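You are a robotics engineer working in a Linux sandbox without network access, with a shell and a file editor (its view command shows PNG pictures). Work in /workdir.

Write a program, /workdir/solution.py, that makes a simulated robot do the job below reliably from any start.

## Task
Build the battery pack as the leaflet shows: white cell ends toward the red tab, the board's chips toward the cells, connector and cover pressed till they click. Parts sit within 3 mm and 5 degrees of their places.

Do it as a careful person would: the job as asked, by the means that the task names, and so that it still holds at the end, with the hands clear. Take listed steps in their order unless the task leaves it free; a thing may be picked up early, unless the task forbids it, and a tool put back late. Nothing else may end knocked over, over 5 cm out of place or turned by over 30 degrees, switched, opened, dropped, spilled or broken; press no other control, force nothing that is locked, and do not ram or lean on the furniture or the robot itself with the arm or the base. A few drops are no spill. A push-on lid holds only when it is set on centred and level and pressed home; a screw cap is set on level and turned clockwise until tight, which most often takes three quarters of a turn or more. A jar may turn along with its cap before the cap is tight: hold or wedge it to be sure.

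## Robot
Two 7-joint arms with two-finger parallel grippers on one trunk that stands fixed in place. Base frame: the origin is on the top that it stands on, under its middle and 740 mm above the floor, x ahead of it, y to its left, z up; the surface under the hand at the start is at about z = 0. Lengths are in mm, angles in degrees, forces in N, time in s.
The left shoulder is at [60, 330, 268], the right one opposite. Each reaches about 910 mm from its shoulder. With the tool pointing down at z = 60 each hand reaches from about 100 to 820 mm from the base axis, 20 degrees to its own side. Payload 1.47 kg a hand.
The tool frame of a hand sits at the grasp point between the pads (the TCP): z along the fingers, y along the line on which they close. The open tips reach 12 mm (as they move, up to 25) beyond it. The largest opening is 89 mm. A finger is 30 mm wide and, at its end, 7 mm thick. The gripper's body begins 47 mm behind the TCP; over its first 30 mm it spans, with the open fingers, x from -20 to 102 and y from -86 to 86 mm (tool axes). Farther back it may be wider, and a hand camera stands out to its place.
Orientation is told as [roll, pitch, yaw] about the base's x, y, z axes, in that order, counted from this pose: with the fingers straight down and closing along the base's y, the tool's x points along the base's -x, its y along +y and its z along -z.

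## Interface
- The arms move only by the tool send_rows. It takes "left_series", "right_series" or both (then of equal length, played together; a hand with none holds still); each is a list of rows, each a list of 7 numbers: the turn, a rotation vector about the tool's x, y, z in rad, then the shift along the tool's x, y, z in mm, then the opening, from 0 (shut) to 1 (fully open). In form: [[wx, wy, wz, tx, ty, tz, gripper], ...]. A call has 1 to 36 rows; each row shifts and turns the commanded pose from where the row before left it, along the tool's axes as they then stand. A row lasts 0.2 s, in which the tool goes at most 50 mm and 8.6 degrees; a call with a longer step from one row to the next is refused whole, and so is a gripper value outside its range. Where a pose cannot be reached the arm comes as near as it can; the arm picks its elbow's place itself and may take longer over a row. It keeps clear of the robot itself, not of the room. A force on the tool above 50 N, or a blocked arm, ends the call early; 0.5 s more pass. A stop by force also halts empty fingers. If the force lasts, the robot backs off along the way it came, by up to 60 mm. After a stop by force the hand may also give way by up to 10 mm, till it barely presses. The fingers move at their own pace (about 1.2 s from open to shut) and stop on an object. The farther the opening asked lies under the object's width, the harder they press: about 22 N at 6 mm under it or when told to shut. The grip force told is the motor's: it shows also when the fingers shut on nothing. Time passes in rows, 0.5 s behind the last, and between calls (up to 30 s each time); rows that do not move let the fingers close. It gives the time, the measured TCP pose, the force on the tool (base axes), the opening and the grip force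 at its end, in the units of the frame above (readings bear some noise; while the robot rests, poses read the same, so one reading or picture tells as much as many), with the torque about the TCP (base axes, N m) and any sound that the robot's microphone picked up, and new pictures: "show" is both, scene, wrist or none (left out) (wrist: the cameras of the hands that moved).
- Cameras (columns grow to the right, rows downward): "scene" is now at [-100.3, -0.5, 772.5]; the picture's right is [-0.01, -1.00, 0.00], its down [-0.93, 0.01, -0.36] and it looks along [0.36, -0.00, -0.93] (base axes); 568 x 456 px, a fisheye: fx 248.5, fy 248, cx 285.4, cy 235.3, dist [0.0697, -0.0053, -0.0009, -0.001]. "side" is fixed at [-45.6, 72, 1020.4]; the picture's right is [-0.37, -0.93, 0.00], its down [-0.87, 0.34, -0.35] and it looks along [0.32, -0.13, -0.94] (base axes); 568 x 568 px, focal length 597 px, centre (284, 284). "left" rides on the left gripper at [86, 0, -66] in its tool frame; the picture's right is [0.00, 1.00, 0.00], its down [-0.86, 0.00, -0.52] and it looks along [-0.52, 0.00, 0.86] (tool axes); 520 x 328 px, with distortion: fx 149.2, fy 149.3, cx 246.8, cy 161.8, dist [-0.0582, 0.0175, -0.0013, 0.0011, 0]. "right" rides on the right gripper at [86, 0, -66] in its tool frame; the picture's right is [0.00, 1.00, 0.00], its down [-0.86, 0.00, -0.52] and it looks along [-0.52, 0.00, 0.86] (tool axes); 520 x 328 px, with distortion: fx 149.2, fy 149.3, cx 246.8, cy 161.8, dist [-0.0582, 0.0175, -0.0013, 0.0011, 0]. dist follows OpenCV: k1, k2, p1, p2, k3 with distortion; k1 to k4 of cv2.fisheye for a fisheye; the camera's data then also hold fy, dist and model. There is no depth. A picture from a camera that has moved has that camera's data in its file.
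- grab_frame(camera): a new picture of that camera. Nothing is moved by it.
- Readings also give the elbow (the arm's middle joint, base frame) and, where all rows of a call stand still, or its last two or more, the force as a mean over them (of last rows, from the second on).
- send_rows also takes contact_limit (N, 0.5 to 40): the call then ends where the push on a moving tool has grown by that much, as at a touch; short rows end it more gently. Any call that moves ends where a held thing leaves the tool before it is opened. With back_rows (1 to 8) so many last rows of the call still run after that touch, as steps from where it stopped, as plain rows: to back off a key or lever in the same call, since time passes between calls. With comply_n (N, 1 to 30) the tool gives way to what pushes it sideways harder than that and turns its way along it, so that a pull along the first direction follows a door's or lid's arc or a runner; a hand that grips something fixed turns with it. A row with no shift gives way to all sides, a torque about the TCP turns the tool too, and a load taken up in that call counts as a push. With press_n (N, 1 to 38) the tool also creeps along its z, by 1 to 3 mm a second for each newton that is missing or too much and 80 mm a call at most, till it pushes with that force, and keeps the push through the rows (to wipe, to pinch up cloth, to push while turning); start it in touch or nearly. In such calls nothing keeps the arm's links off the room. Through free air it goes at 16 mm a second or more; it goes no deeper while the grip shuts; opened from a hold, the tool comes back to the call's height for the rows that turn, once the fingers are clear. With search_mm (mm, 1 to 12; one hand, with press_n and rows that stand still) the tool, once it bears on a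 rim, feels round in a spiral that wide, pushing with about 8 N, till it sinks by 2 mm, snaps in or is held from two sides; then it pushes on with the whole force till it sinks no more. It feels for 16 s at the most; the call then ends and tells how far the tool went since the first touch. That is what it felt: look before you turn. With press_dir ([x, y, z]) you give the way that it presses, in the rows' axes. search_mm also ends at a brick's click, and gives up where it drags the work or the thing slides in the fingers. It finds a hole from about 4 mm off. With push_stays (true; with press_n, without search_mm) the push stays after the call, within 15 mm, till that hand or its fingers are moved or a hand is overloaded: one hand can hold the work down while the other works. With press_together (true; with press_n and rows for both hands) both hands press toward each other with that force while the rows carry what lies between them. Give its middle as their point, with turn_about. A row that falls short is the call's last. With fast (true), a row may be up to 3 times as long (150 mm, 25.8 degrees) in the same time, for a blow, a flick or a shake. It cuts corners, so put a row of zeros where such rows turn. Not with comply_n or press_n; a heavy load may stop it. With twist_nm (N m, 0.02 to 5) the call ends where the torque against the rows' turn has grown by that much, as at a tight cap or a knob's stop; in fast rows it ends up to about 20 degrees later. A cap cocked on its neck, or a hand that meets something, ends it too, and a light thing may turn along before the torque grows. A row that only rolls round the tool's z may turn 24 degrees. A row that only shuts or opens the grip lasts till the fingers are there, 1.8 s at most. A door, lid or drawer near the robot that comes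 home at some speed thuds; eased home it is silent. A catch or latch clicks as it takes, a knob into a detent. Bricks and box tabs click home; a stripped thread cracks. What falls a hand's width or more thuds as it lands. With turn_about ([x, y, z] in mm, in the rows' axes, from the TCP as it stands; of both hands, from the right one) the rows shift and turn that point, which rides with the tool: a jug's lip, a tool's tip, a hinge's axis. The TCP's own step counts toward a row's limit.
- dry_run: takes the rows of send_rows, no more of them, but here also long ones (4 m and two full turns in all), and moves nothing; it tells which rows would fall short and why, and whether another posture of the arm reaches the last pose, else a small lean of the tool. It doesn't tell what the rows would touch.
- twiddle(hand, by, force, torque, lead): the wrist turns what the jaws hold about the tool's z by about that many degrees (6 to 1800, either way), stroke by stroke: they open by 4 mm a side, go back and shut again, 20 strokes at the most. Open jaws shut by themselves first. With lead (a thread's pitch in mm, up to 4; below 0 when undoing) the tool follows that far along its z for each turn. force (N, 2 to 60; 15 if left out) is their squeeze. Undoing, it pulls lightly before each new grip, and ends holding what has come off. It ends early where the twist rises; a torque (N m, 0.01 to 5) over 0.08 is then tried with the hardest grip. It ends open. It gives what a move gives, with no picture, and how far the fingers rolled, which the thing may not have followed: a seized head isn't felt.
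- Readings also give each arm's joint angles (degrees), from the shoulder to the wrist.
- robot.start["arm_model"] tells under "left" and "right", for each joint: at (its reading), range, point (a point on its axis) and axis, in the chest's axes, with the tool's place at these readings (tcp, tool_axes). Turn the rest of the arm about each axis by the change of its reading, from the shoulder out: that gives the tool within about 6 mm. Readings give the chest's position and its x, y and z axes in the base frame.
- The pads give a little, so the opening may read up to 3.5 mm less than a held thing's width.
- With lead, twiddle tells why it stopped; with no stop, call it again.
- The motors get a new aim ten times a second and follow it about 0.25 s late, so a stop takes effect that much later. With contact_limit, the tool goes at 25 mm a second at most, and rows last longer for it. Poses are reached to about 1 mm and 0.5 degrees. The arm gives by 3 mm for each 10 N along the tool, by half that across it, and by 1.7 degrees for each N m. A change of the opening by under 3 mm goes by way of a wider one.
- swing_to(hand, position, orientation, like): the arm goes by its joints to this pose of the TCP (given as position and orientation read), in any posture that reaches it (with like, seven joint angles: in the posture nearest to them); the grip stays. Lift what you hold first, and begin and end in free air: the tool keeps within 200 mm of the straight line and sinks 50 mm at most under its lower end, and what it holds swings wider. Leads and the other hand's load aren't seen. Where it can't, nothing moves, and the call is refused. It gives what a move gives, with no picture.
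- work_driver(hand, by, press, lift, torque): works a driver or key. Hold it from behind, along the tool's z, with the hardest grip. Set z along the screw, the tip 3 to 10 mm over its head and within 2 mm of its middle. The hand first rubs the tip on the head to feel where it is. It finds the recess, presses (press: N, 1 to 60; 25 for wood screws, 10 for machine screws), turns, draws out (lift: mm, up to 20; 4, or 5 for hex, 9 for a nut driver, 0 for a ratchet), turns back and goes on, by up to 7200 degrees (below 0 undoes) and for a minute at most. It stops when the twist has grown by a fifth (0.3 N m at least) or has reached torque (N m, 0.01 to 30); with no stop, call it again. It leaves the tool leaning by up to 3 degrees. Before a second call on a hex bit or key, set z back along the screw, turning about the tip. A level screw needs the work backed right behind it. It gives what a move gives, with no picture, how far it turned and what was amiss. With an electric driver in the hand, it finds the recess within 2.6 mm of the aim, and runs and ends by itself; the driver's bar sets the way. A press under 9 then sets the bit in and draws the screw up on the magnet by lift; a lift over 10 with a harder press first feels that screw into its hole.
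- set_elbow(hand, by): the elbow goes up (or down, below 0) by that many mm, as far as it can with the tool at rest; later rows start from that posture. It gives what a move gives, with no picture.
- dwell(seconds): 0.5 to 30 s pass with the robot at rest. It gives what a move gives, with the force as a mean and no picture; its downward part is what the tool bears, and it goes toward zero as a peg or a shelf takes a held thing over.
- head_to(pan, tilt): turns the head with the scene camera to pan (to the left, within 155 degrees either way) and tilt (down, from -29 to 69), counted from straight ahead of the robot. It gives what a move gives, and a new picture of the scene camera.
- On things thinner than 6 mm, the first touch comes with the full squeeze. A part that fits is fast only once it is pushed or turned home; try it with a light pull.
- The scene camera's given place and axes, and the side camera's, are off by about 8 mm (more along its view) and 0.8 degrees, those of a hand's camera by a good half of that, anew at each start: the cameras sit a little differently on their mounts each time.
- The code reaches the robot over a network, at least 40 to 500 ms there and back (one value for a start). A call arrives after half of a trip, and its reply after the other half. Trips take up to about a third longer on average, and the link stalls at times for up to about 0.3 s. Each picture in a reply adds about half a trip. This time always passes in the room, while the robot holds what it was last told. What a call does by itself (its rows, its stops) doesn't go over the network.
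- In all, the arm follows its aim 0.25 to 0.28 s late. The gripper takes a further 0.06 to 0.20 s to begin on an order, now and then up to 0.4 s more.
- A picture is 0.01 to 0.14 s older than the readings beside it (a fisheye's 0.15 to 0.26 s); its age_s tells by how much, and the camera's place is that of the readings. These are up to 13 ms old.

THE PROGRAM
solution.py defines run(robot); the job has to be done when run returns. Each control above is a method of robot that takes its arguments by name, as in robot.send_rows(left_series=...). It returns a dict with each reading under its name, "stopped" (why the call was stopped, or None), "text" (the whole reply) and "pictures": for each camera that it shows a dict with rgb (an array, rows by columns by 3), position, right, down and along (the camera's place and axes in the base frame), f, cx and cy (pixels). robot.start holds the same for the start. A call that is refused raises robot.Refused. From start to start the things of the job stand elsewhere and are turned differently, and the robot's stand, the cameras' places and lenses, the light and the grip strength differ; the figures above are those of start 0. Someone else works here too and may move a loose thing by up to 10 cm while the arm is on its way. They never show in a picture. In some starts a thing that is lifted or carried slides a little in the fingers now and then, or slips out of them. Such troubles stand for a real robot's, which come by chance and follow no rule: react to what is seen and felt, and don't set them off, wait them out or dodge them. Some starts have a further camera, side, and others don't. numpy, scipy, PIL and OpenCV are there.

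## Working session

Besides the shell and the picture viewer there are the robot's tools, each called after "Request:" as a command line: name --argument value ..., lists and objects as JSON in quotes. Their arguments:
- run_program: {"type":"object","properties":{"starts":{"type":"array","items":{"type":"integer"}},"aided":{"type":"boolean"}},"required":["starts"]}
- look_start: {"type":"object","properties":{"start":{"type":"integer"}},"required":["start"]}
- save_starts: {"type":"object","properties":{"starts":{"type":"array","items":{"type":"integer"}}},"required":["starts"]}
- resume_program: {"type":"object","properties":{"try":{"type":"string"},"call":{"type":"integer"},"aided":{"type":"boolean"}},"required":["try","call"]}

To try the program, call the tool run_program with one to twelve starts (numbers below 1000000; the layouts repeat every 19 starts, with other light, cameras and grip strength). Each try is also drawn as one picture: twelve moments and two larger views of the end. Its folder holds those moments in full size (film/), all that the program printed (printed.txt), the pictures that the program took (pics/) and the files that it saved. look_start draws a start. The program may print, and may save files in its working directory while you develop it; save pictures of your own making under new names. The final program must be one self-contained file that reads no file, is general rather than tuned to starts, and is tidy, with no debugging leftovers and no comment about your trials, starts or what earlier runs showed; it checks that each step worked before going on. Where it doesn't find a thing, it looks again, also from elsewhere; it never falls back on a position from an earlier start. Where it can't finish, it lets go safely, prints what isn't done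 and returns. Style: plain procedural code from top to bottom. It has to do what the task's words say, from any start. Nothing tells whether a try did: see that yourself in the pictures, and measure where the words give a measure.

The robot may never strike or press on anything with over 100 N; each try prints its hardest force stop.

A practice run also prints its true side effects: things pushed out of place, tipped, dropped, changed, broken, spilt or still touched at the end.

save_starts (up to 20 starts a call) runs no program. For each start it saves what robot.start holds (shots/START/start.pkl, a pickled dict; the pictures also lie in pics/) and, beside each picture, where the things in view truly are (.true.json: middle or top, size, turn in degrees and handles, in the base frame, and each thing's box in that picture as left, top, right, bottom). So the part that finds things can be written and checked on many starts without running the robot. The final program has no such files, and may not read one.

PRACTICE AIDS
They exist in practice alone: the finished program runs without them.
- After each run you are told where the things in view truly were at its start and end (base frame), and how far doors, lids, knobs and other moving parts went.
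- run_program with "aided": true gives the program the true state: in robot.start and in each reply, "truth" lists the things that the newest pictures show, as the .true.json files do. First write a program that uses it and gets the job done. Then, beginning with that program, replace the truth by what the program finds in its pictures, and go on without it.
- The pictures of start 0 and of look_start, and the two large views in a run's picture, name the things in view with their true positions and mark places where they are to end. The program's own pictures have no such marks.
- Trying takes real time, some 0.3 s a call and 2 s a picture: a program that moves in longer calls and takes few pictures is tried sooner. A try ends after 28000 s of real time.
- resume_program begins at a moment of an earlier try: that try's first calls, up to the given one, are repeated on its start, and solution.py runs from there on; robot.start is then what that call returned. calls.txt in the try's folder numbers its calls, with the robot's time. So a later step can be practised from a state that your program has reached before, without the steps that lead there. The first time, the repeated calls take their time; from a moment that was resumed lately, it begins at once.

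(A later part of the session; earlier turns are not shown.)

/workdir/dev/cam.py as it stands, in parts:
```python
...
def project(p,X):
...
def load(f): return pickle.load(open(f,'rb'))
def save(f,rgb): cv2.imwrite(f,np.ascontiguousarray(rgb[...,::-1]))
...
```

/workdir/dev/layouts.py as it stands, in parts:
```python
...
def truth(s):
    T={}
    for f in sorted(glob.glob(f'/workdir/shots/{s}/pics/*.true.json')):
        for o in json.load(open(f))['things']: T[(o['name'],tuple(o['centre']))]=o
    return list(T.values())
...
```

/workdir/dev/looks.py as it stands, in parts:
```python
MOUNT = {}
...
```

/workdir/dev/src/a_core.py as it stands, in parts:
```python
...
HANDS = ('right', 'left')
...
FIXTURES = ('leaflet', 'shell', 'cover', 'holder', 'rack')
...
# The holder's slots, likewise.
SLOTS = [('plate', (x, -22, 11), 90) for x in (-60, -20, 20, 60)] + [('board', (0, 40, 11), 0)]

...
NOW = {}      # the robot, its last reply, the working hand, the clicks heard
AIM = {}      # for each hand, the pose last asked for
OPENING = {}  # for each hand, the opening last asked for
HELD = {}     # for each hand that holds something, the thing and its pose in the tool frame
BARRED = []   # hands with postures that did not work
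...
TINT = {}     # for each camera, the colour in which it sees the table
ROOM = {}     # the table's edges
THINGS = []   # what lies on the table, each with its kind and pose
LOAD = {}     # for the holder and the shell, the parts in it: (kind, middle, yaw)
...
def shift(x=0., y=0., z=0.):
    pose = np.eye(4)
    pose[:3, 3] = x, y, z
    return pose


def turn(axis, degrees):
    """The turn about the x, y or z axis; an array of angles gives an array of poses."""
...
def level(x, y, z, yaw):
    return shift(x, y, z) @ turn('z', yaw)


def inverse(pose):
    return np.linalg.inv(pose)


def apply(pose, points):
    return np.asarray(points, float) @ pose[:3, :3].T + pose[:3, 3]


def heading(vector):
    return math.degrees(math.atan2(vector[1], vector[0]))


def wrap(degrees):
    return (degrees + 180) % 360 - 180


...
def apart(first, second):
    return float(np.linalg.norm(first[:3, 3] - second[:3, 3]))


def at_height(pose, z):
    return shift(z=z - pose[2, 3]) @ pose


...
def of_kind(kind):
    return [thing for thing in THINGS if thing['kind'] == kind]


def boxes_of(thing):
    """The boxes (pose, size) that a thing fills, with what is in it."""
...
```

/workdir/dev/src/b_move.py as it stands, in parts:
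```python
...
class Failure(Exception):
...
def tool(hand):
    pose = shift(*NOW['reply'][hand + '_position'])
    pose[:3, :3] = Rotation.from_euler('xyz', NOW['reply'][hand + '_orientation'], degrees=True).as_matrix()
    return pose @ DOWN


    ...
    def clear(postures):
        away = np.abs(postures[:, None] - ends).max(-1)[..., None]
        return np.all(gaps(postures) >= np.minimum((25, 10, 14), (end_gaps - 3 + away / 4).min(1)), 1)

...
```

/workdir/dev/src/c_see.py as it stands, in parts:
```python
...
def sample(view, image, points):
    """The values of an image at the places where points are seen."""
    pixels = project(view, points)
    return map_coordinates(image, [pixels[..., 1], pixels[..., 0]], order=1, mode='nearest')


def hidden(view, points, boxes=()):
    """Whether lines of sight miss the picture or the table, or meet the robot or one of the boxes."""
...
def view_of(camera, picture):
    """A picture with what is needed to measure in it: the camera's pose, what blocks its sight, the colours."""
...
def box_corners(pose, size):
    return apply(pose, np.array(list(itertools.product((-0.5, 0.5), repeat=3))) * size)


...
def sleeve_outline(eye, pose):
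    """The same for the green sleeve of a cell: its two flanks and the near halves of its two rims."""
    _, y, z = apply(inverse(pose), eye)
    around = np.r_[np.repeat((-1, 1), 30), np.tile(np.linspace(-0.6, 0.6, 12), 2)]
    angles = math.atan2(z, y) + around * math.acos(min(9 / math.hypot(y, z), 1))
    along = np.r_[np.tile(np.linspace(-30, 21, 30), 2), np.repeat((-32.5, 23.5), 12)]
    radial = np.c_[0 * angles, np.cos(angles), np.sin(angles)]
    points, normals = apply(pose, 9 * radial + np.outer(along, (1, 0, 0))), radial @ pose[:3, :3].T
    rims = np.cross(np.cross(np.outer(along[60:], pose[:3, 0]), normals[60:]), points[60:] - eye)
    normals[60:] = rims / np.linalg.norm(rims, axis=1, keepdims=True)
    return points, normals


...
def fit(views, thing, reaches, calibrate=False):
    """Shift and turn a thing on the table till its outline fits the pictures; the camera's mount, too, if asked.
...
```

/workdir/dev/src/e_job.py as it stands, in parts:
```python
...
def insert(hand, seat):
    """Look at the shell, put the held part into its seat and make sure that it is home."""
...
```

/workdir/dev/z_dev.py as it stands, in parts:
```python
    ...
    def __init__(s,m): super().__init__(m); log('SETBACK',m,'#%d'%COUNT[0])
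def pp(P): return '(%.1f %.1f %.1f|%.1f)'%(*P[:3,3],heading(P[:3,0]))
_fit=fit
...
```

View /workdir/runs/015_start22/film.png

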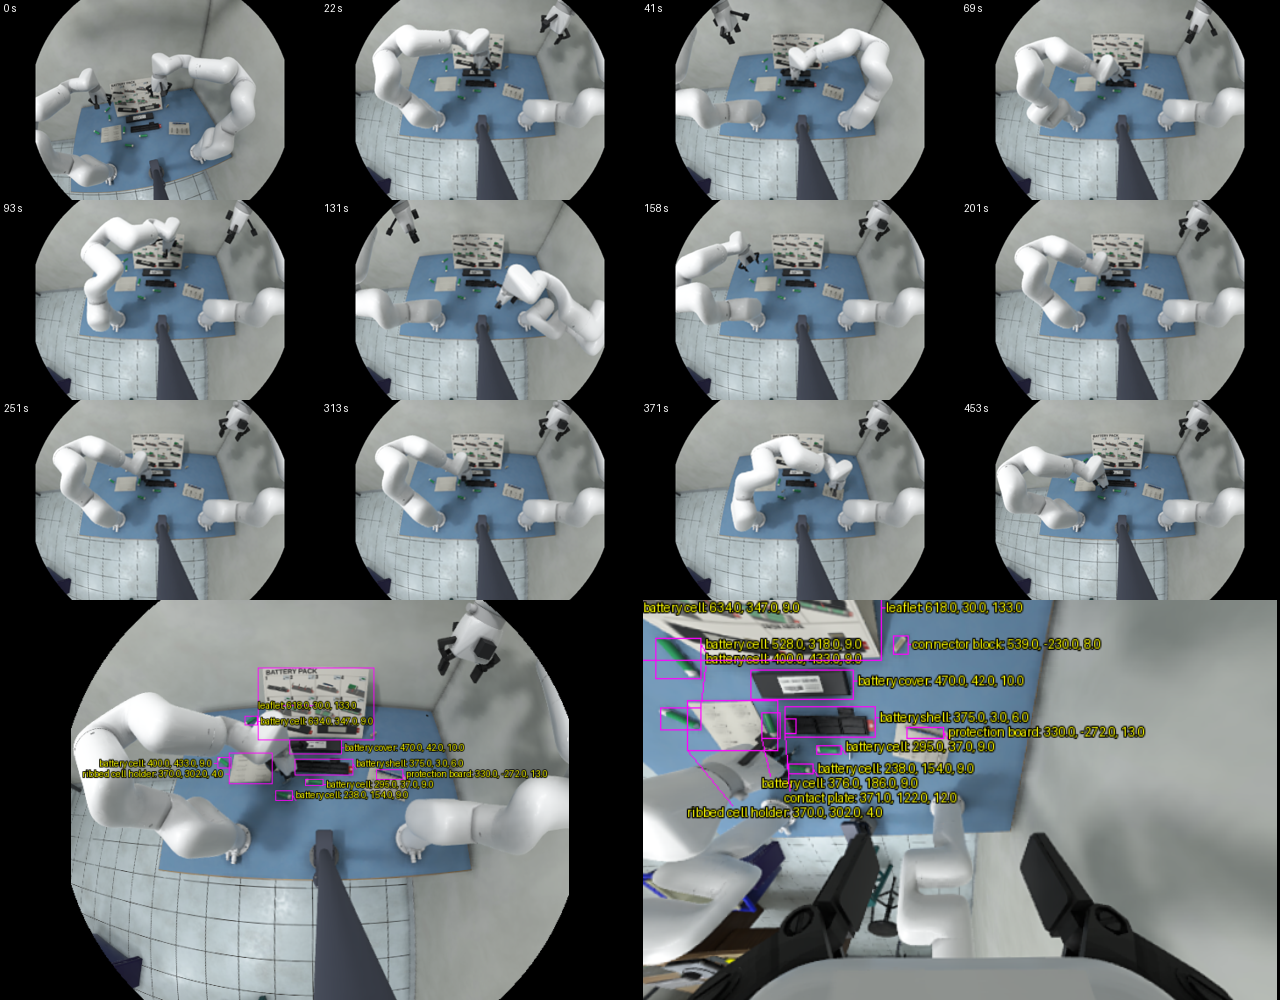

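```bash
cd /workdir/dev; cat layouts.py | head -30; python3 - <<'E'
from layouts import *
import numpy as np
for s in range(19):
    t=truth(s)
    P=[x for x in t if 'plate' in x['name']]; B=[x for x in t if 'board' in x['name']]
    if s==3: print([(x['name'][:12],x.get('middle'),x.get('size')) for x in t])
    if len(P)==4 and B:
        m=np.mean([p['middle'] for p in P],0); print(s,np.round(np.linalg.norm((np.array(B[0]['middle'])-m)[:2]),1),P[0]['size'],B[0]['size'],end=' | ')
E
```

```text
import json,glob,numpy as np,cv2,pickle
def truth(s):
    T={}
    for f in sorted(glob.glob(f'/workdir/shots/{s}/pics/*.true.json')):
        for o in json.load(open(f))['things']: T[(o['name'],tuple(o['centre']))]=o
    return list(T.values())
if __name__=='__main__':
    ims=[]
    for s in range(19):
        im=np.full((250,400,3),255,np.uint8); k=0.3
        P=lambda x,y:(int(200-y*k),int(235-x*k))
        for o in truth(s):
            c=np.array(o['centre'][:2]); a=np.radians(o['yaw']); u=np.array([np.cos(a),np.sin(a)]); v=np.array([-u[1],u[0]]); L,W=o['size'][:2]
            col={'battery shell':(0,0,0),'battery cell':(0,160,0),'battery cover':(200,0,0),'connector block':(0,0,255),'leaflet':(150,150,150)}.get(o['name'],(0,140,200))
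            cv2.polylines(im,[np.array([P(*(c+i*L/2*u+j*W/2*v)) for i,j in((1,1),(1,-1),(-1,-1),(-1,1))])],True,col,1)
            if o['name'] in('battery shell','battery cell','battery cover'): cv2.circle(im,P(*(c+L/2*u)),2,(0,0,255),-1)
        for x,y,r in((0,0,50),(60,330,62),(60,-330,62)): cv2.circle(im,P(x,y),int(r*k),(100,100,100),1)
        for y in (330,-330): cv2.circle(im,P(60,y),int(241*k),(220,220,220),1)
        cv2.putText(im,str(s),(5,20),0,.7,(0,0,0),2); cv2.rectangle(im,(0,0),(399,249),(0,0,0)); ims.append(im)
        print(s,len(truth(s)),sorted(set(o['name'] for o in truth(s))-{'battery shell','battery cell','battery cover','connector block','leaflet','contact plate','protection board','slotted plate holder'}))
    ims.append(ims[0]*0)
    cv2.imwrite('../tmp/a.png',np.vstack([np.hstack(ims[i:i+4]) for i in range(0,20,4)]))Traceback (most recent call last):
  File "<stdin>", line 8, in <module>
KeyError: 'middle'
```

```bash
cd /workdir/dev; python3 - <<'E'
from layouts import *
import numpy as np
for s in range(19):
    t=truth(s)
    P=[x for x in t if 'plate' in x['name'] and 'holder' not in x['name']]; B=[x for x in t if 'board' in x['name']]
    if s==3:
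        for x in t: print(x['name'][:14],x.get('centre'),x.get('size'),x['yaw'])
    if len(P)==4 and B:
        m=np.mean([p['centre'] for p in P],0); print(s,np.round(np.linalg.norm((np.array(B[0]['centre'])-m)[:2]),1),end=' | ')
E
sed -n '91,200p' ../runs/015_start22/log.txt | grep -v "move err" | cut -c1-150 | awk 'NR>14' | head -70
```

```text
0 65.0 | 1 64.4 | 2 65.0 | battery shell [373.0, 4.0, 6.0] [252.0, 74.0, 12.0] -94.0
battery cell [376.0, 186.0, 9.0] [65.0, 18.0, 18.0] 174.0
battery cell [238.0, 154.0, 9.0] [65.0, 18.0, 18.0] -108.0
battery cell [634.0, 347.0, 9.0] [65.0, 18.0, 18.0] 134.0
battery cell [400.0, 433.0, 9.0] [65.0, 18.0, 18.0] 55.0
battery cell [295.0, 37.0, 9.0] [65.0, 18.0, 18.0] 83.0
battery cell [528.0, 318.0, 9.0] [65.0, 18.0, 18.0] -172.0
contact plate [287.0, -195.0, 13.0] [3.0, 40.0, 18.0] -108.0
contact plate [275.0, -233.0, 13.0] [3.0, 40.0, 18.0] -108.0
contact plate [262.0, -271.0, 13.0] [3.0, 40.0, 18.0] -108.0
contact plate [250.0, -309.0, 13.0] [3.0, 40.0, 18.0] -108.0
protection boa [330.0, -272.0, 13.0] [110.0, 2.0, 18.0] -108.0
connector bloc [539.0, -230.0, 8.0] [36.0, 10.0, 16.0] -50.0
battery cover [470.0, 42.0, 10.0] [240.0, 56.0, 19.0] -92.0
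ribbed cell ho [370.0, 302.0, 4.0] [180.0, 140.0, 8.0] -90.0
leaflet [618.0, 30.0, 133.0] [420.0, 193.0, 265.0] -91.0
3 64.7 | 4 65.3 | 5 65.3 | 6 65.1 | 7 65.3 | 8 64.9 | 9 65.2 | 10 64.9 | 11 65.5 | 12 65.0 | 13 65.2 | 14 65.1 | 15 65.5 | 16 65.2 | 17 65.3 | 18 65.0 |  302.0 press 6 N -> z 40.8 F [-0.6, 0.7, 6.8]
 305.1 lower z 40.5 of 29.0 True
 307.1 press 6 N -> z 40.3 F [-0.8, 0.6, 6.6]
 310.5 lower z 40.5 of 29.0 True
 312.5 press 6 N -> z 40.1 F [-1.4, 0.3, 6.0]
 315.8 lower z 39.8 of 29.0 True
 317.7 press 6 N -> z 39.6 F [1.2, -0.9, 4.2]
 323.9 lower z 52.6 of 40.4 True
 325.9 press 5 N -> z 51.9 F [0.2, 0.3, 3.6]
 327.3 press_home plate 6.5 False
 331.5 lower z 37.3 of 39.6 False
 336.4 SETBACK the plate did not go home #33
 336.4 set_down (300.0 140.0 32.0|-48.5)
 342.6 lower z 34.1 of 30.0 True
 347.2 pick plate left cost 0.0 grip 0.0 (289.5 -195.9 13.0|-17.8) [ 66.4  29.8  -0.  102.1   0.   48.1  48.6]
 353.0     fit #34 holder (292.0 -260.3 2.0|-107.5) d (0.6 0.1 0.0|0.3) [100] 141
 357.1 lower z 36.3 of 36.0 False
 361.4   STOP stopped in row 1 (left hand): the held thing left the tool; the commanded pose is now the measured one
 361.4 SETBACK the plate is not in the hand #34
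 364.2 pick plate left cost 0.0 grip 0.0 (277.0 -234.6 13.0|-17.5) [  69.    35.3    0.    93.1    0.    51.6 -128.5]
 372.0     fit #35 holder (292.1 -260.3 2.0|-107.6) d (-0.0 0.1 0.0|-0.1) [100] 124
 376.1 lower z 35.6 of 36.0 False
 385.6   swing off 5.20000000000017 [ 50.7   3.2   0.  141.   -0.   35.8  47.2] [ 55.9   3.1  -5.2 141.2   0.8  35.6  46.3] None
 386.8     fit #36 cover (469.2 42.5 9.5|88.4) d (0.7 0.9 0.0|0.2) [81] 1
 386.8     fit #36 cell (294.1 34.5 9.0|82.5) d (-0.0 0.2 0.0|0.3) [100] 11
 386.8     fit #36 shell (363.5 11.2 6.0|-93.6) d (0.1 0.3 0.0|-0.1) [86] 56
 389.7   swing off 12.402761315404007 [ 34.   -2.9  -0.  148.4  -0.   34.5  30.5] [ 46.4  -2.9 -12.4 148.3  -1.   34.5  31.4] None
 395.0 lower z 43.7 of 29.0 True
 397.0 press 6 N -> z 43.5 F [-1.1, -0.2, 6.4]
 400.2 lower z 43.6 of 29.0 True
 402.2 press 6 N -> z 43.5 F [-0.5, -0.2, 3.9]
 405.4 lower z 43.5 of 29.0 True
 407.4 press 6 N -> z 43.2 F [-0.7, 0.2, 6.7]
 410.3 lower z 43.6 of 29.0 True
 412.2 press 6 N -> z 43.4 F [-0.9, -0.3, 6.5]
 415.7 lower z 36.6 of 29.0 True
 417.7 press 6 N -> z 36.1 F [-2.2, 1.1, 5.3]
 424.7 lower z 45.2 of 40.4 True
 426.7 press 5 N -> z 44.9 F [-1.4, 0.2, 4.1]
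 428.3 press_home plate -0.5 True
 429.5 fill DONE 1 plate
 429.5 pick plate left cost 0.0 grip 0.0 (289.2 -196.5 13.0|-17.6) [ 66.5  29.9   0.  102.   -0.   48.1  48.9]
 436.3     fit #37 holder (292.3 -260.2 2.0|-107.5) d (-0.2 0.1 0.0|0.1) [100] 141
 440.4 lower z 35.8 of 36.0 False
 447.5   swing off 4.3999999999996104 [ 50.7   3.3  -0.  140.9   0.   35.8  47.1] [ 55.1   3.3  -4.4 141.    0.2  35.6  46.7] None
 447.5 SETBACK the plate is not in the hand #37
 447.5 pick plate left cost 0.3 grip 0.0 (300.4 139.9 9.0|-48.4) [ 38.3 -15.2  -0.  161.   -0.   34.2 -10.1]
 452.9     fit #38 shell (364.5 12.1 6.0|-94.1) d (-1.0 1.0 0.0|-0.5) [100] 2
 452.9     fit #38 rack (369.2 303.2 2.0|90.0) d (1.6 1.5 0.0|-0.3) [97] 94
 452.9     fit #38 cell (294.8 34.7 9.0|82.8) d (0.2 -0.7 0.0|0.3) [79] 12
 452.9     fit #38 cell (235.6 156.7 9.0|-100.9) d (0.8 -1.1 0.0|10.0) [96] 9
 452.9     fit #38 cell (375.6 186.0 9.0|173.4) d (1.3 -2.0 0.0|-1.5) [72] 11
```

```bash
cd /workdir/dev; cat off.py; ls; grep -n "\-25\|\-22" old*/* *.py 2>/dev/null | cut -c1-160 | head -12
```

```text
"""offline helpers"""
import sys,glob,re,time,os; sys.path.insert(0,'/workdir/dev')
from cam import load,save
from layouts import truth as truth0
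D='/workdir/dev/'
exec(compile(''.join(open(D+f).read() for f in os.environ.get('SRC','src/a_core.py looks.py src/b_move.py src/c_see.py').split()),'sol','exec'),globals())
np.set_printoptions(linewidth=200,precision=2,suppress=True)
KIND={'battery shell':'shell','battery cell':'cell','battery cover':'cover','connector block':'connector','contact plate':'plate','protection board':'board','slotted plate holder':'holder','ribbed cell holder':'rack'}
def thing_of(o):
    k=KIND.get(o['name'])
    if not k: return None
    P=level(*o['centre'],o['yaw'])
    if k=='shell': P=P@shift(-8.5,-11.2,0)
    if k=='plate' and o['size'][0]<o['size'][1]: P=P@turn('z',90)
    if k in('holder','rack'): P=at_height(P,2)
    return {'kind':k,'pose':P}
def files(s,tag='*',run='012'): return sorted(glob.glob(f'/workdir/runs/{run}_start{s}/[0-9][0-9][0-9]_{tag}.pkl'))
def things_at(d): return [t for t in map(thing_of,d['truth']) if t]
def world(s):
    W=[]
    for T in [truth0(s%19)]+[load(f)['truth'] for f in files(s)[:25]]:
        for o in T:
            if o['name']=='leaflet': ROOM['leaflet']=level(*o['centre'][:2],0,o['yaw']+90)@shift(-96,0,0)
            t=thing_of(o)
            if t and not any(u['kind']==t['kind'] and (t['kind'] not in('cell','plate') or apart(u['pose'],t['pose'])<16) for u in W): W.append(t)
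    ROOM.update({'leaflet width':420,'right':-560,'left':560,'back':-90,'front':ROOM['leaflet'][0,3]+200}); MOUNT.clear(); TABLE.clear()
    return W
def vw(f):
    d=load(f); NOW['reply']=d['read']; HELD.clear()
    for h,(k,P) in d['held'].items(): HELD[h]=({'kind':k},P)
    v=view_of(d['cam'],d['pic']); v['truth']=things_at(d); v['file']=f; return v
STARTS=(19,20,24,26,29,30,31,32,33,34,36,37)
COL={'table':(90,130,200),'green':(0,220,0),'red':(255,0,0),'navy':(0,0,255),'pale':(255,255,200),'dark':(0,0,0)}
def layer_image(v,mask=True):
    im=sum(v['layers'][k][...,None]*np.array(c) for k,c in COL.items())
    if mask:
        import cam; p=dict(v['lens']); p['position']=v['pose'][:3,3]; p['right'],p['down'],p['along']=v['pose'][:3,:3].T
        h,w=im.shape[:2]; uv=np.stack(np.meshgrid(np.arange(w),np.arange(h)),-1).reshape(-1,2); P=v['pose'][:3,3]+100*cam.rays(p,uv)
        m=hidden(v,P).reshape(h,w); im[m]=0.5*v['rgb'][m]+(100,0,100)
    return np.clip(im,0,255).astype(np.uint8)
def sheet(ims,nc,name='a'):
    ims=list(ims)
    while len(ims)%nc: ims.append(ims[0]*0)
    save(f'/workdir/tmp/{name}.png',np.vstack([np.hstack(ims[k:k+nc]) for k in range(0,len(ims),nc)]).astype(np.uint8))
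import pickle
def others(W,skip,grow=4): return [(p,np.add(z,grow)) for t in W if not skip(t) for p,z in boxes_of(t)]
def calibrated(s,redo=False):
    W=world(s); f=f'/workdir/tmp/mount{s}.pkl'
    if os.path.exists(f) and not redo: M,S=load(f); MOUNT.update(M); return W,S
    S={}
    for h in HANDS:
        V=[vw(g) for g in files(s,'cal') if load(g)['cam']==h]
        Ts=[[t for t in v['truth'] if t['kind']=='shell'][0]['pose'] for v in V]
        if not V: continue
        T=Ts[len(V)//2]; V=[v for v,t in zip(V,Ts) if apart(t,T)<1.5]; th={'kind':'shell','pose':T.copy()}
        fit(V,th,others(W,lambda t:t['kind']=='shell'),(12,6,3,1,1),True); MOUNT[h]=inverse(V[0]['carrier'])@V[0]['pose']; S[h]=T,th['pose']
    pickle.dump((dict(MOUNT),S),open(f,'wb')); return W,S
def draw(v,th,s=1):
    im=cv2.resize(v['rgb'].astype(np.uint8),None,fx=s,fy=s,interpolation=cv2.INTER_CUBIC)
    if 'marks' in th:
        for p,e in zip(project(v,apply(th['pose'],th['marks'][0][0])),th['err']): cv2.circle(im,tuple(((p+.5)*s).astype(int)),1,(255,0,255) if np.isnan(e) else (255,255,0) if abs(e)<.8 else (255,0,0),-1)
    cv2.putText(im,v['file'][23:-4],(5,15),0,.5,(255,255,0),1); return im
ba0.py
cam.py
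ev1.py
ev2.py
ev3.py
ex1.py
ex2.py
ex3.py
ex4.py
ex5.py
ex6.py
ex7.py
ex8.py
ex9.py
fe.py
fe2.py
layouts.py
lg.py
lib0.py
lib1.py
looks.py
m2.py
mk.sh
mock.py
mont.py
off.py
pa.py
pb.py
pc.py
src
t1.py
t2.py
t3.py
t4.py
tk.py
tr.py
v1.py
v2.py
v3.py
v4.py
v5.py
z_aided.py
z_dev.py
ba0.py:57:    return (uv[:,1]>178)&((abs(uv[:,0]-254)>45)|(uv[:,1]>260))
ex1.py:9:    for yaw,off,z in ((-90,0,110),(-90,50,45),(-135,0,60),(-180,0,50),(-180,0,110),(-225,0,60),(-270,-40,60),(-45,0,60),(0,0,50)):
ex1.py:14:    R=Rz(-90.4)@rot(0,-25,0)
ex7.py:12:        R=turn('z',rng.uniform(0,360))@turn('y',rng.choice([0,0,0,25,-25,40,-40]))@DOWN; z=rng.uniform(55,80); op=rng.choice([16,28,80])
ex9.py:12:        R=turn('z',rng.uniform(0,360))@turn('y',rng.choice([0,0,0,25,-25,40,-40]))@DOWN; z=rng.uniform(55,80); op=rng.choice([16,28,80])
ex9.py:85:        R=turn('z',rng.uniform(0,360))@turn('y',rng.choice([0,0,0,25,-25,40,-40]))@DOWN; z=rng.uniform(55,80); op=rng.choice([16,28,80])
pc.py:7:    s+=[(0,side*(half*p[0]+p[1]),p[2],p[3]) for side in(1,-1)]+[(0,y*p[4],-105,p[5]) for y in(1,-1)]+[(p[6],y*p[7],p[8],p[9]) for y in(1,-1)]+[(0,0,z,p[
v3.py:11:                if n in last and np.linalg.norm(c-last[n])>6 and (n in('battery shell','leaflet') or 'holder' in n or not d['held'] and 'S.' not in f a
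```

```bash
cd /workdir/dev; cat looks.py | head -20; cat > rp.py <<'E'
"""replay helpers: restore the program's state at a logged picture"""
import sys,glob,re,time,os,pickle; sys.path.insert(0,'/workdir/dev')
from cam import load,save
from layouts import truth as truth0
D='/workdir/dev/'
exec(compile(''.join(open(f).read() for f in sorted(glob.glob(D+'src/*.py'))),'sol','exec'),globals())
np.set_printoptions(linewidth=200,precision=1,suppress=True)
KIND={'battery shell':'shell','battery cell':'cell','battery cover':'cover','connector block':'connector','contact plate':'plate','protection board':'board','slotted plate holder':'holder','ribbed cell holder':'rack'}
def thing_of(o):
    k=KIND.get(o['name'])
    if not k: return None
    P=level(*o['centre'],o['yaw'])
    if k=='shell': P=P@shift(-8.5,-11.2,0)
    if k=='plate' and o['size'][0]<o['size'][1]: P=P@turn('z',90)
    if k in('holder','rack'): P=at_height(P,2)
    return {'kind':k,'pose':P}
def pp(P): return '(%.1f %.1f %.1f|%.1f)'%(*P[:3,3],heading(P[:3,0]))
def path(run,n): return glob.glob(f'/workdir/runs/{run}*/{n:03d}_*.pkl')[0]
def at(run,n):
    f=path(run,n); d=load(f); NOW.update(reply=d['read'],hand=d['cam'] if d['cam'] in HANDS else 'right',clicks=0)
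    for g,s in zip((THINGS,LOAD,ROOM,MOUNT,TINT,HELD,AIM,OPENING,BARRED),pickle.loads(d['state'])):
        g.clear(); g.extend(s) if isinstance(g,list) else g.update(s)
    v=view_of(d['cam'],d['pic']); v['file']=f; v['truth']=[t for t in map(thing_of,d['truth'] or []) if t]; return v
def layout(s): return [t for t in map(thing_of,truth0(s%19)) if t]
COL={'table':(90,130,200),'green':(0,220,0),'red':(255,0,0),'navy':(0,0,255),'pale':(255,255,200),'dark':(0,0,0)}
def layer_image(v): return np.clip(sum(v['layers'][k][...,None]*np.array(c) for k,c in COL.items()),0,255).astype(np.uint8)
def sheet(ims,nc,name='a'):
    ims=list(ims); h=max(i.shape[0] for i in ims); w=max(i.shape[1] for i in ims)
    ims=[np.pad(i,((0,h-i.shape[0]),(0,w-i.shape[1]),(0,0))) for i in ims]
    while len(ims)%nc: ims.append(ims[0]*0)
    save(f'/workdir/tmp/{name}.png',np.vstack([np.hstack(ims[k:k+nc]) for k in range(0,len(ims),nc)]).astype(np.uint8))
def wire(im,v,pose,size,s,col):
    C=box_corners(pose,size)
    for a,b in itertools.combinations(range(8),2):
        if bin(a^b).count('1')==1:
            L=np.linspace(C[a],C[b],12)
            if apply(inverse(v['pose']),L)[:,2].min()>5: cv2.polylines(im,[((project(v,L)+.5)*s*8-4).astype(np.int32)],False,col,1,cv2.LINE_AA,3)
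def draw(v,things=None,s=1,around=None,r=60,col=(255,255,0),layers=False):
    im=cv2.resize(layer_image(v) if layers else v['rgb'].astype(np.uint8),None,fx=s,fy=s,interpolation=cv2.INTER_CUBIC)
    for t in THINGS if things is None else things:
        for p,z in boxes_of(t): wire(im,v,p,z,s,col)
    if around is not None:
        x,y=(project(v,np.array(around,float))*s).astype(int); R=int(r*s); im=np.pad(im,((3*R,3*R),(3*R,3*R),(0,0)))[y+2*R:y+4*R,x+2*R:x+4*R].copy()
    cv2.putText(im,re.sub(r'.*start|\.pkl','',v['file']),(5,15),0,.5,(255,0,255),1); return im
E
python3 - <<'E'
from rp import *
W=[t for t in layout(3) if t['kind']=='cell']
ims=[]
for n,i in ((31,4),(26,1),(28,3),(28,5),(38,4),(38,1)):
    v=at('015',n); ims.append(draw(v,[W[i]],5,W[i]['pose'][:3,3],40))
sheet(ims,3)
E
```

```text
MOUNT = {}
TABLE = {}
SCORES = []
LOOKS = {
    'leaflet': {'height': 0, 'yaws': (-8, 9), 'least': 0.3, 'count': 1, 'rim': ('table', 0),
                'patches': [('pale dark green red', 1, 60, 0, 120, 420), ('pale', 0.5, 6, 0, 12, 420), ('table dark green', 0.7, -8, 0, 16, 420), ('table', 0.4, 30, 235, 60, 40), ('table', 0.4, 30, -235, 60, 40)]},
    'shell': {'height': 6, 'yaws': (0, 360), 'least': 0.3, 'count': 1, 'rim': ('table', 0.5),
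              'patches': [('dark green navy', 1, 0, 0, 234, 51), ('red', 0.25, 126, 0, 14, 28), ('dark pale', 0.15, 60, 36, 41, 21)]},
    'cover': {'height': 13, 'yaws': (0, 180), 'least': 0.45, 'count': 1, 'rim': ('table', 0.4),
              'patches': [('dark', 0.4, 90, 0, 60, 56), ('dark', 0.4, -90, 0, 60, 56), ('pale', 0.4, 0, 0, 100, 32), ('pale dark', 0.1, 0, 0, 240, 56)]},
    'holder': {'height': 4, 'yaws': (0, 360), 'least': 0.3, 'count': 1, 'rim': ('table', 0.7),
               'patches': [('pale', 1, 0, 0, 170, 115), ('navy dark table', 0.25, 0, 40, 110, 8)]},
    'rack': {'height': 4, 'yaws': (0, 180), 'least': 0.4, 'count': 1, 'rim': ('table', 0.7), 'patches': [('pale green', 1, 0, 0, 180, 140)]},
    'cell': {'height': 10, 'yaws': (0, 360), 'least': 0.45, 'count': 6, 'rim': ('table pale dark', 0.3),
             'patches': [('green', 1, -4.5, 0, 56, 15), ('pale', 0.2, 28, 0, 9, 15)]},
    'connector': {'height': 9, 'yaws': (0, 180), 'least': 0.5, 'count': 1, 'rim': ('table', 1), 'patches': [('pale dark', 1, 0, 0, 36, 10)]},
}
```

View /workdir/tmp/a.png

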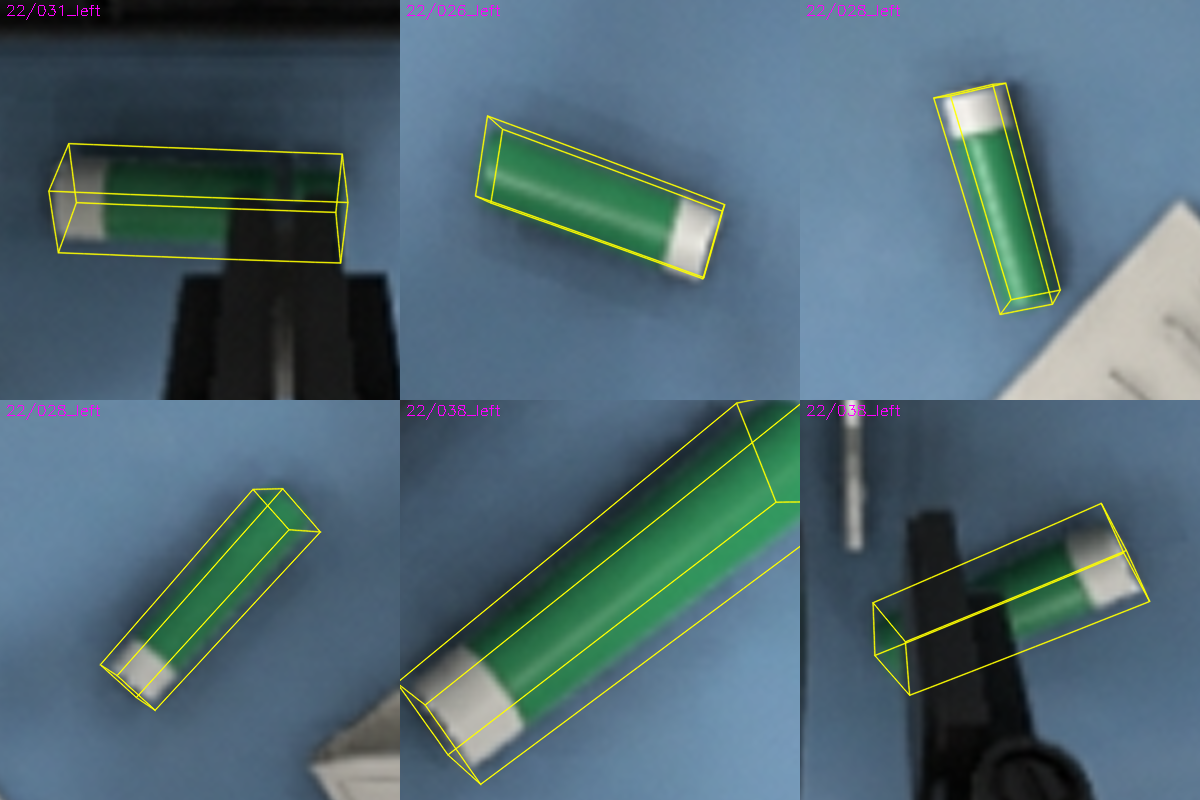

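```bash
cd /workdir/dev; cat >> rp.py <<'E'
STARTS=(19,20,24,26,29,30,31,32,33,34,36,37)
def files(s,tag='*',run='012'): return sorted(glob.glob(f'/workdir/runs/{run}_start{s}/[0-9][0-9][0-9]_{tag}.pkl'))
def old_world(s):
    THINGS.clear(); MOUNT.clear(); TINT.clear(); HELD.clear(); LOAD.update(holder=list(SLOTS),shell=[]); OPENING.update(left=88,right=88)
    ROOM.update(right=-560,left=560,back=-50,front=700); MOUNT.update(load(f'/workdir/tmp/mount{s}.pkl')[0])
def old(f):
    d=load(f); NOW['reply']=d['read']; HELD.clear()
    for h,(k,P) in d['held'].items(): HELD[h]=({'kind':k},P)
    v=view_of(d['cam'],d['pic']); v['truth']=[t for t in map(thing_of,d['truth']) if t]; v['file']=f; return v
E
ls ../runs/012_start19 | sed 's/^[0-9]*_//' | sort | uniq -c | tr '\n' ' '; python3 - <<'E'
from rp import *
def ends(v,P):
    xs=np.arange(-42,42,.1); eye=apply(inverse(P),v['pose'][:3,3]); a=math.atan2(eye[2],eye[1])
    pts=apply(P,np.c_[xs,9*math.cos(a)+0*xs,9*math.sin(a)+0*xs])
    if hidden(v,pts).any(): return
    g=gaussian_filter1d(sample(v,v['rgb']@(-1,2,-1),pts),5,order=1); return xs[g.argmax()],xs[g.argmin()],eye[0]
for s in STARTS:
    old_world(s); R=[]
    for f in files(s):
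        d=load(f)
        if d['cam'] not in HANDS or d['held']: continue
        if not any(o['name']=='battery cell' and math.dist(o['centre'][:2],d['read'][d['cam']+'_position'][:2])<25 and o['centre'][2]<10 for o in d['truth']): continue
        v=old(f)
        for t in v['truth']:
            if t['kind']=='cell' and apart(t['pose'],tool(v['camera']))<80 and t['pose'][2,3]<10:
                e=ends(v,t['pose'])
                if e: R.append(e)
    print(s,len(R),np.median(R,0)[:2] if R else '',end='|')
W=[t for t in layout(3) if t['kind']=='cell']
for n,i in ((26,1),(28,3),(28,5),(28,0),(28,2)): print(ends(at('015',n),W[i]['pose']))
E
```

```text
      1 calls.txt       1 film       1 film.png       1 log.txt       1 pics       1 printed.txt       1 scene.pkl       1 solution.py       4 view.pkl Traceback (most recent call last):
  File "<stdin>", line 8, in <module>
  File "/workdir/dev/rp.py", line 49, in old_world
    ROOM.update(right=-560,left=560,back=-50,front=700); MOUNT.update(load(f'/workdir/tmp/mount{s}.pkl')[0])
                                                                      ~~~~^^^^^^^^^^^^^^^^^^^^^^^^^^^^^^
  File "/workdir/dev/cam.py", line 28, in load
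    def load(f): return pickle.load(open(f,'rb'))
                                    ~~~~^^^^^^^^
FileNotFoundError: [Errno 2] No such file or directory: '/workdir/tmp/mount19.pkl'
```

```bash
cd /workdir/dev; ls ../tmp/mount* | tr '\n' ' '; for s in 20 24 33; do ls ../runs/012_start$s | grep pkl | sed 's/^[0-9]*_//' | sort | uniq -c | tr '\n' ' ' | tr -s ' '; echo; done; sed -i 's/^STARTS=.*/STARTS=tuple(int(re.search(r"\\d+",os.path.basename(f))[0]) for f in sorted(glob.glob("\/workdir\/tmp\/mount*.pkl")))/' rp.py; cat > t5.py <<'E'
from rp import *
def ends(v,P):
    xs=np.arange(-42,42,.1); eye=apply(inverse(P),v['pose'][:3,3]); a=math.atan2(eye[2],eye[1])
    pts=apply(P,np.c_[xs,9*math.cos(a)+0*xs,9*math.sin(a)+0*xs])
    if hidden(v,pts).any(): return
    g=gaussian_filter1d(sample(v,v['rgb']@(-1,2,-1),pts),5,order=1); return xs[g.argmax()],xs[g.argmin()],eye[0]
for s in STARTS:
    old_world(s); R=[]
    for f in files(s):
        d=load(f)
        if d['cam'] not in HANDS or d['held']: continue
        if not any(o['name']=='battery cell' and math.dist(o['centre'][:2],d['read'][d['cam']+'_position'][:2])<25 and o['centre'][2]<10 for o in d['truth']): continue
        v=old(f)
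        for t in v['truth']:
            if t['kind']=='cell' and apart(t['pose'],tool(v['camera']))<80 and t['pose'][2,3]<10:
                e=ends(v,t['pose'])
                if e: R.append(e)
    print(s,len(R),np.median(R,0)[:2] if R else '',end='|')
W=[t for t in layout(3) if t['kind']=='cell']
for n,i in ((26,1),(28,3),(28,5),(28,0),(28,2)): print(ends(at('015',n),W[i]['pose']))
E
OMP_NUM_THREADS=1 python3 t5.py
```

```text
../tmp/mount20.pkl ../tmp/mount24.pkl ../tmp/mount26.pkl ../tmp/mount29.pkl ../tmp/mount30.pkl ../tmp/mount31.pkl ../tmp/mount32.pkl ../tmp/mount33.pkl ../tmp/mount34.pkl ../tmp/mount36.pkl ../tmp/mount37.pkl  1 board.pkl 1 boardS.pkl 16 cal.pkl 12 cell.pkl 5 cellS.pkl 5 connector.pkl 1 cover.pkl 1 coverS.pkl 4 plate.pkl 4 plateS.pkl 2 scene.pkl 11 shell.pkl 8 view.pkl 
 1 board.pkl 1 boardS.pkl 16 cal.pkl 4 cell.pkl 4 cellS.pkl 2 connector.pkl 1 cover.pkl 1 coverS.pkl 4 plate.pkl 4 plateS.pkl 2 scene.pkl 10 shell.pkl 8 view.pkl 
 1 board.pkl 1 boardS.pkl 16 cal.pkl 5 cell.pkl 5 cellS.pkl 1 connector.pkl 1 connectorS.pkl 1 cover.pkl 1 coverS.pkl 4 plate.pkl 4 plateS.pkl 2 scene.pkl 12 shell.pkl 8 view.pkl 
20 12 [-32.4  20.6]|24 3 [-32.7  20.2]|26 9 [-32.5  20.7]|29 7 [-32.3  20.9]|30 5 [-32.6  20.6]|31 6 [-32.2  21. ]|32 5 [-32.5  20.5]|33 5 [-32.2  20.6]|34 6 [-32.3  20.7]|36 8 [-32.3  20.7]|37 7 [-32.5  20.8]|(np.float64(-32.399999999999864), np.float64(20.300000000000885), np.float64(30.369897619825082))
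(np.float64(-32.29999999999986), np.float64(20.900000000000894), np.float64(25.994121711775733))
(np.float64(-32.599999999999866), np.float64(20.100000000000882), np.float64(46.32226314447655))
(np.float64(-33.09999999999987), np.float64(20.200000000000884), np.float64(-66.49936733018177))
(np.float64(-31.39999999999985), np.float64(21.200000000000898), np.float64(166.6932636212734))
```

```bash
cd /workdir/dev; python3 - <<'E'
from rp import *
for s in (24,33,26,31):
    d=load(files(s,'coverS')[-1]); T=[t for t in map(thing_of,d['truth']) if t]; S=[t for t in T if t['kind']=='shell'][0]['pose']
    print(s,' '.join(t['kind'][:3]+'(%.1f %.1f %.1f)'%tuple((inverse(S)@t['pose'])[:3,3]) for t in T if apart(t['pose'],S)<130 and t['kind'] not in('shell','cover')))
for s in range(19):
    T=layout(s); H=[t for t in T if t['kind']=='holder']
    if H and s<8: print(s,' '.join(t['kind'][:3]+'(%.1f %.1f %.1f)'%tuple((inverse(H[0]['pose'])@t['pose'])[:3,3]) for t in T if t['kind'] in('plate','board')))
E
cat z_aided.py | head -40; ls ../runs/012_start24/; grep -n "SEATS =" -A4 ../runs/012_start24/solution.py; grep -n "GRIP =" -A3 ../runs/012_start24/solution.py
```

```text
24 cel(-0.3 7.7 6.0) cel(-73.3 -13.1 6.0) cel(0.8 -14.2 6.0) cel(-73.5 8.9 6.0) pla(-111.0 -2.1 6.0) pla(-36.8 -3.2 6.0) pla(37.3 -3.3 6.0) pla(111.4 -3.4 6.0) boa(-0.1 21.8 6.0)
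33 cel(-73.5 9.2 6.0) cel(-73.5 -12.8 6.0) cel(0.5 -13.8 6.0) cel(0.5 9.2 6.0) cel(74.5 8.2 6.0) pla(-36.5 -2.8 6.0) pla(37.5 -2.8 6.0) pla(-110.5 -1.8 6.0) pla(111.5 -1.8 6.0) boa(0.5 21.2 6.0) con(60.5 39.2 6.0)
26 cel(73.5 -12.8 6.0) cel(0.5 -12.8 6.0) cel(-73.5 -12.8 6.0) cel(-0.5 9.2 6.0) cel(-73.5 8.2 6.0) cel(73.5 9.2 6.0) pla(-111.5 -1.8 6.0) pla(-36.5 -1.8 6.0) pla(36.5 -2.8 6.0) boa(-0.5 22.2 6.0) con(59.5 39.2 5.0)
31 cel(73.2 -13.9 6.0) cel(-0.2 8.9 6.0) cel(-73.7 8.8 6.0) cel(0.7 -13.7 6.0) cel(-72.8 -13.7 6.0) pla(111.1 -0.7 6.0) pla(-110.1 -2.0 6.0) pla(-36.6 -1.9 6.0) boa(-0.7 22.2 6.0) con(59.9 39.5 6.0)
0 pla(-60.3 -25.5 11.0) pla(-20.0 -25.6 11.0) pla(20.3 -25.7 11.0) pla(59.6 -25.9 11.0) boa(0.2 39.3 11.0)
1 pla(-60.0 -25.3 11.0) pla(-19.8 -25.8 11.0) pla(20.3 -25.3 11.0) pla(60.4 -24.8 11.0) boa(-0.4 39.1 11.0)
6 pla(-59.4 -25.9 11.0) pla(-19.3 -25.0 11.0) pla(20.7 -25.1 11.0) pla(60.8 -24.2 11.0) boa(0.1 40.0 11.0)
7 pla(-59.9 -25.3 11.0) pla(-19.6 -25.0 11.0) pla(20.6 -24.7 11.0) pla(59.7 -25.2 11.0) boa(-0.3 40.3 11.0)


# ---------------------------------------------------------------- development only
import pickle, time
np.set_printoptions(linewidth=200, precision=1, suppress=True)
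CAMERA = np.array([[0, -0.8556, -0.5177, 86.5], [1, 0, 0, 0], [0, -0.5177, 0.8556, -66.6], [0, 0, 0, 1]])
LOG = open('log.txt', 'w')
def log(*a):
    print('%6.1f' % NOW['reply']['t'], *a, file=LOG, flush=True)
KIND={'battery shell':'shell','battery cell':'cell','battery cover':'cover','connector block':'connector','contact plate':'plate','protection board':'board','slotted plate holder':'holder','ribbed cell holder':'rack'}
def thing_of(o):
    k=KIND.get(o['name'])
    if not k: return None
    P=level(*o['centre'],o['yaw'])
    if k=='shell': P=P@shift(-8.5,-11.2,0)
    if k=='plate' and o['size'][0]<o['size'][1]: P=P@turn('z',90)
    if k=='holder': P=at_height(P,2)
    return {'kind':k,'pose':P}
def the(kind):
    return next(t for t in THINGS if t['kind']==kind)
def absorb(reply):
    seen=[]
    for o in reply['truth']:
        if o['name']=='leaflet': ROOM['leaflet']=level(*o['centre'][:2],0,o['yaw']+90)@shift(-96,0,0)
        t=thing_of(o)
        if not t: continue
        same=[u for u in THINGS if u['kind']==t['kind'] and not any(u is v for v in seen) and (t['kind'] not in('cell','plate') or apart(u['pose'],t['pose'])<16 or any(u is h[0] for h in HELD.values()) and t['pose'][2,3]>24)]
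        if same:
            u=min(same,key=lambda u:apart(u['pose'],t['pose']))
            if t['kind'] in('plate','connector','cover') and u['pose'][:3,0]@t['pose'][:3,0]<0: t['pose']=t['pose']@turn('z',180)
            u['pose']=t['pose']; seen.append(u)
        elif o['foot_top_z'][1]<26 and not(t['kind']=='plate' and o['foot_top_z'][1]<19): THINGS.append(t); seen.append(t)
    return seen
COUNT=[0]
def keep(reply,cam,tag):
    COUNT[0]+=1
    pickle.dump({'pic':reply['pictures'][cam],'truth':reply.get('truth'),'read':{k:v for k,v in NOW['reply'].items() if k not in('pictures','text','truth')},'cam':cam,'held':{h:(v[0]['kind'],v[1]) for h,v in HELD.items()}},open('%03d_%s.pkl'%(COUNT[0],tag),'wb'))
def picture(hand,tag):
    move(hand,AIM[hand],show='wrist'); keep(NOW['reply'],hand,tag); return absorb(NOW['reply'])
def first_look():
001_scene.pkl
002_view.pkl
003_view.pkl
004_view.pkl
005_view.pkl
006_cal.pkl
007_cal.pkl
008_cal.pkl
009_cal.pkl
010_cal.pkl
011_cal.pkl
012_cal.pkl
013_cal.pkl
014_view.pkl
015_view.pkl
016_view.pkl
017_view.pkl
018_cal.pkl
019_cal.pkl
020_cal.pkl
021_cal.pkl
022_cal.pkl
023_cal.pkl
024_cal.pkl
025_cal.pkl
026_plate.pkl
027_shell.pkl
028_plateS.pkl
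029_plate.pkl
030_shell.pkl
031_plateS.pkl
032_plate.pkl
033_shell.pkl
034_plateS.pkl
035_plate.pkl
036_shell.pkl
037_plateS.pkl
038_board.pkl
039_shell.pkl
040_boardS.pkl
041_cell.pkl
042_shell.pkl
043_cellS.pkl
044_cell.pkl
045_shell.pkl
046_cellS.pkl
047_cell.pkl
048_shell.pkl
049_cellS.pkl
050_cell.pkl
051_shell.pkl
052_cellS.pkl
053_connector.pkl
054_connector.pkl
055_cover.pkl
056_shell.pkl
057_coverS.pkl
058_scene.pkl
calls.txt
film
film.png
log.txt
pics
printed.txt
solution.py
31:SEATS = ([('plate', (x, -2, 6), (90, -90)) for x in (-111, -37, 37, 111)] + [('board', (0, 21.8, 6), (0,))]
32-         + [('cell', (x, y, 6), (0,)) for x in (-74, 0, 74) for y in (8.5, -12.5)]
33-         + [('connector', (60, 39.3, 5), (0, 180)), ('cover', (0, 0, 9.5), (0, 180))])
34-
35-# The right arm; the left one is its mirror image. Spheres are (link, x, y, z, radius).
27:GRIP = {'plate': (0, 23, 16, 8), 'board': (0, 23, 16, 8), 'cell': (90, 18, 80, 72), 'connector': (0, 25, 26, 14),
28-        'cover': (0, 18.5, 72, 70), 'shell': (0, 18.5, 76, 64)}
29-
30-# The leaflet's steps: the part, its middle in the shell's frame (x toward the red tab) and the ways it may point.
```

```bash
cd /workdir/dev; sed -i "s/(x, -22, 11)/(x, -25, 11)/; s/('green', 1, -4.5, 0, 56, 15), ('pale', 0.2, 28, 0, 9, 15)/('green', 1, -6, 0, 53, 15), ('pale', 0.25, 26.5, 0, 12, 15)/" src/a_core.py; sed -i "s/np.linspace(-30, 21, 30), 2), np.repeat((-32.5, 23.5), 12)/np.linspace(-30, 18, 30), 2), np.repeat((-32.5, 20.5), 12)/" src/c_see.py; python3 - <<'E'
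from rp import *
n=0
for s in STARTS:
    out=[]
    for f in files(s,'shell'):
        d=load(f); NOW['reply']=d['read']
        for h,(k,P) in d['held'].items():
            T=[t for t in map(thing_of,d['truth']) if t and t['kind']==k and apart(t['pose'],tool(h)@P)<20]
            if T:
                n+=1; e=(inverse(tool(h))@T[0]['pose'])[:3,3]-P[:3,3]
                o=[o for o in d['truth'] if KIND.get(o['name'])==k and math.dist(o['centre'],T[0]['pose'][:3,3])<1][0]
                if np.abs(e).max()>1.6: out.append(f'{os.path.basename(f)[:3]}{k[:4]}{e} h{o["foot_top_z"][1]-o["foot_top_z"][0]:.0f}')
    print(s,' '.join(out))
print(n)
E
```

```text
20 056cell[ 0.4 -0.5  2.1] h23 069cove[-0.3  0.1  6.6] h20
24 
26 047cell[-0.4 -0.   2.1] h24
29 
30 053cell[ 0.4 -0.   3.3] h20
31 058cell[ 0.4 -0.1  2.6] h19 064cove[-0.   0.1  5. ] h20
32 041cell[-0.2  0.2  1.8] h19 059conn[ 0.1  0.3 -1.9] h17 062cove[-0.5  0.2  6. ] h21
33 033plat[ 1.7  0.5 -0.8] h19 045cell[-0.5  0.3 -1.8] h19 054cell[ 0.2 -0.2  2.5] h22
34 036plat[-0.5  0.5 -1.7] h18
36 033plat[0.6 0.4 1.8] h18 042boar[-1.2  0.4  2.3] h19
37 
126
```

```bash
cd /workdir/dev; cat >> rp.py <<'E'
def leaflet_of(s):
    o=[o for o in truth0(s%19) if o['name']=='leaflet'][0]; return level(*o['centre'][:2],0,wrap(o['yaw']+90+90)%180-90)@shift(-96,0,0)
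E
cat > t5.py <<'E'
from rp import *
for s in STARTS:
    old_world(s); L=leaflet_of(s); ROOM['front']=L[0,3]+200
    V=[old(f) for f in files(s,'cal')]
    for v in V:
        for t in v['truth']:
            if t['kind'] in FIXTURES and not of_kind(t['kind']): THINGS.append(t)
    out=[]
    for e in ((20,-10,1.5),(-25,15,-2)):
        t={'kind':'leaflet','pose':L@level(e[0],e[1],0,e[2])}; t0=time.time()
        sh,hold=fit(V,t,(32,16,8,4,1)); out.append(pp(inverse(L)@t['pose'])+' %.2f %.0f'%(np.mean(sh),hold))
    print(s,*out,'%.1fs'%(time.time()-t0))
E
OMP_NUM_THREADS=1 python3 t5.py
```

```text
20 (1.9 2.9 0.0|0.1) 0.41 74 (1.9 2.9 0.0|0.1) 0.42 74 2.9s
24 (2.0 3.1 0.0|0.4) 0.57 107 (2.0 3.1 0.0|0.4) 0.57 107 2.6s
26 (2.2 1.1 0.0|0.3) 0.70 125 (2.2 1.1 0.0|0.3) 0.70 125 3.1sTraceback (most recent call last):
  File "/workdir/dev/t5.py", line 3, in <module>
    old_world(s); L=leaflet_of(s); ROOM['front']=L[0,3]+200
                    ~~~~~~~~~~^^^
  File "/workdir/dev/rp.py", line 55, in leaflet_of
    o=[o for o in truth0(s%19) if o['name']=='leaflet'][0]; return level(*o['centre'][:2],0,wrap(o['yaw']+90+90)%180-90)@shift(-96,0,0)
      ~~~~~~~~~~~~~~~~~~~~~~~~~~~~~~~~~~~~~~~~~~~~~~~~~^^^
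IndexError: list index out of range
```

```bash
cd /workdir/dev; python3 - <<'E'
import re
s=open('rp.py').read()
s=s.replace("o=[o for o in truth0(s%19) if o['name']=='leaflet'][0]","o=[o for T in [truth0(s%19)]+[load(f)['truth'] for f in files(s)[:8]] for o in T if o['name']=='leaflet'][0]")
open('rp.py','w').write(s)
E
OMP_NUM_THREADS=1 python3 t5.py | tail -8
```

```text
29 (2.5 3.7 0.0|0.3) 0.32 41 (2.5 3.7 0.0|0.3) 0.32 41 2.6s
30 (0.5 1.3 0.0|-1.1) 0.22 85 (0.5 1.3 0.0|-1.1) 0.22 85 1.4s
31 (1.9 -1.7 0.0|-0.7) 0.28 12 (1.9 -1.7 0.0|-0.7) 0.28 12 1.9s
32 (2.2 3.3 0.0|-0.6) 0.36 78 (2.2 3.3 0.0|-0.6) 0.36 78 2.3s
33 (2.6 3.4 0.0|0.4) 0.63 61 (2.6 3.4 0.0|0.4) 0.63 61 3.2s
34 (1.4 -0.6 0.0|0.3) 0.43 76 (1.3 -0.6 0.0|0.3) 0.43 76 3.1s
36 (2.3 3.6 0.0|-0.0) 0.59 42 (2.3 3.6 0.0|-0.0) 0.59 42 2.5s
37 (2.2 3.3 0.0|-0.5) 0.53 85 (2.2 3.3 0.0|-0.5) 0.53 85 2.4s
```

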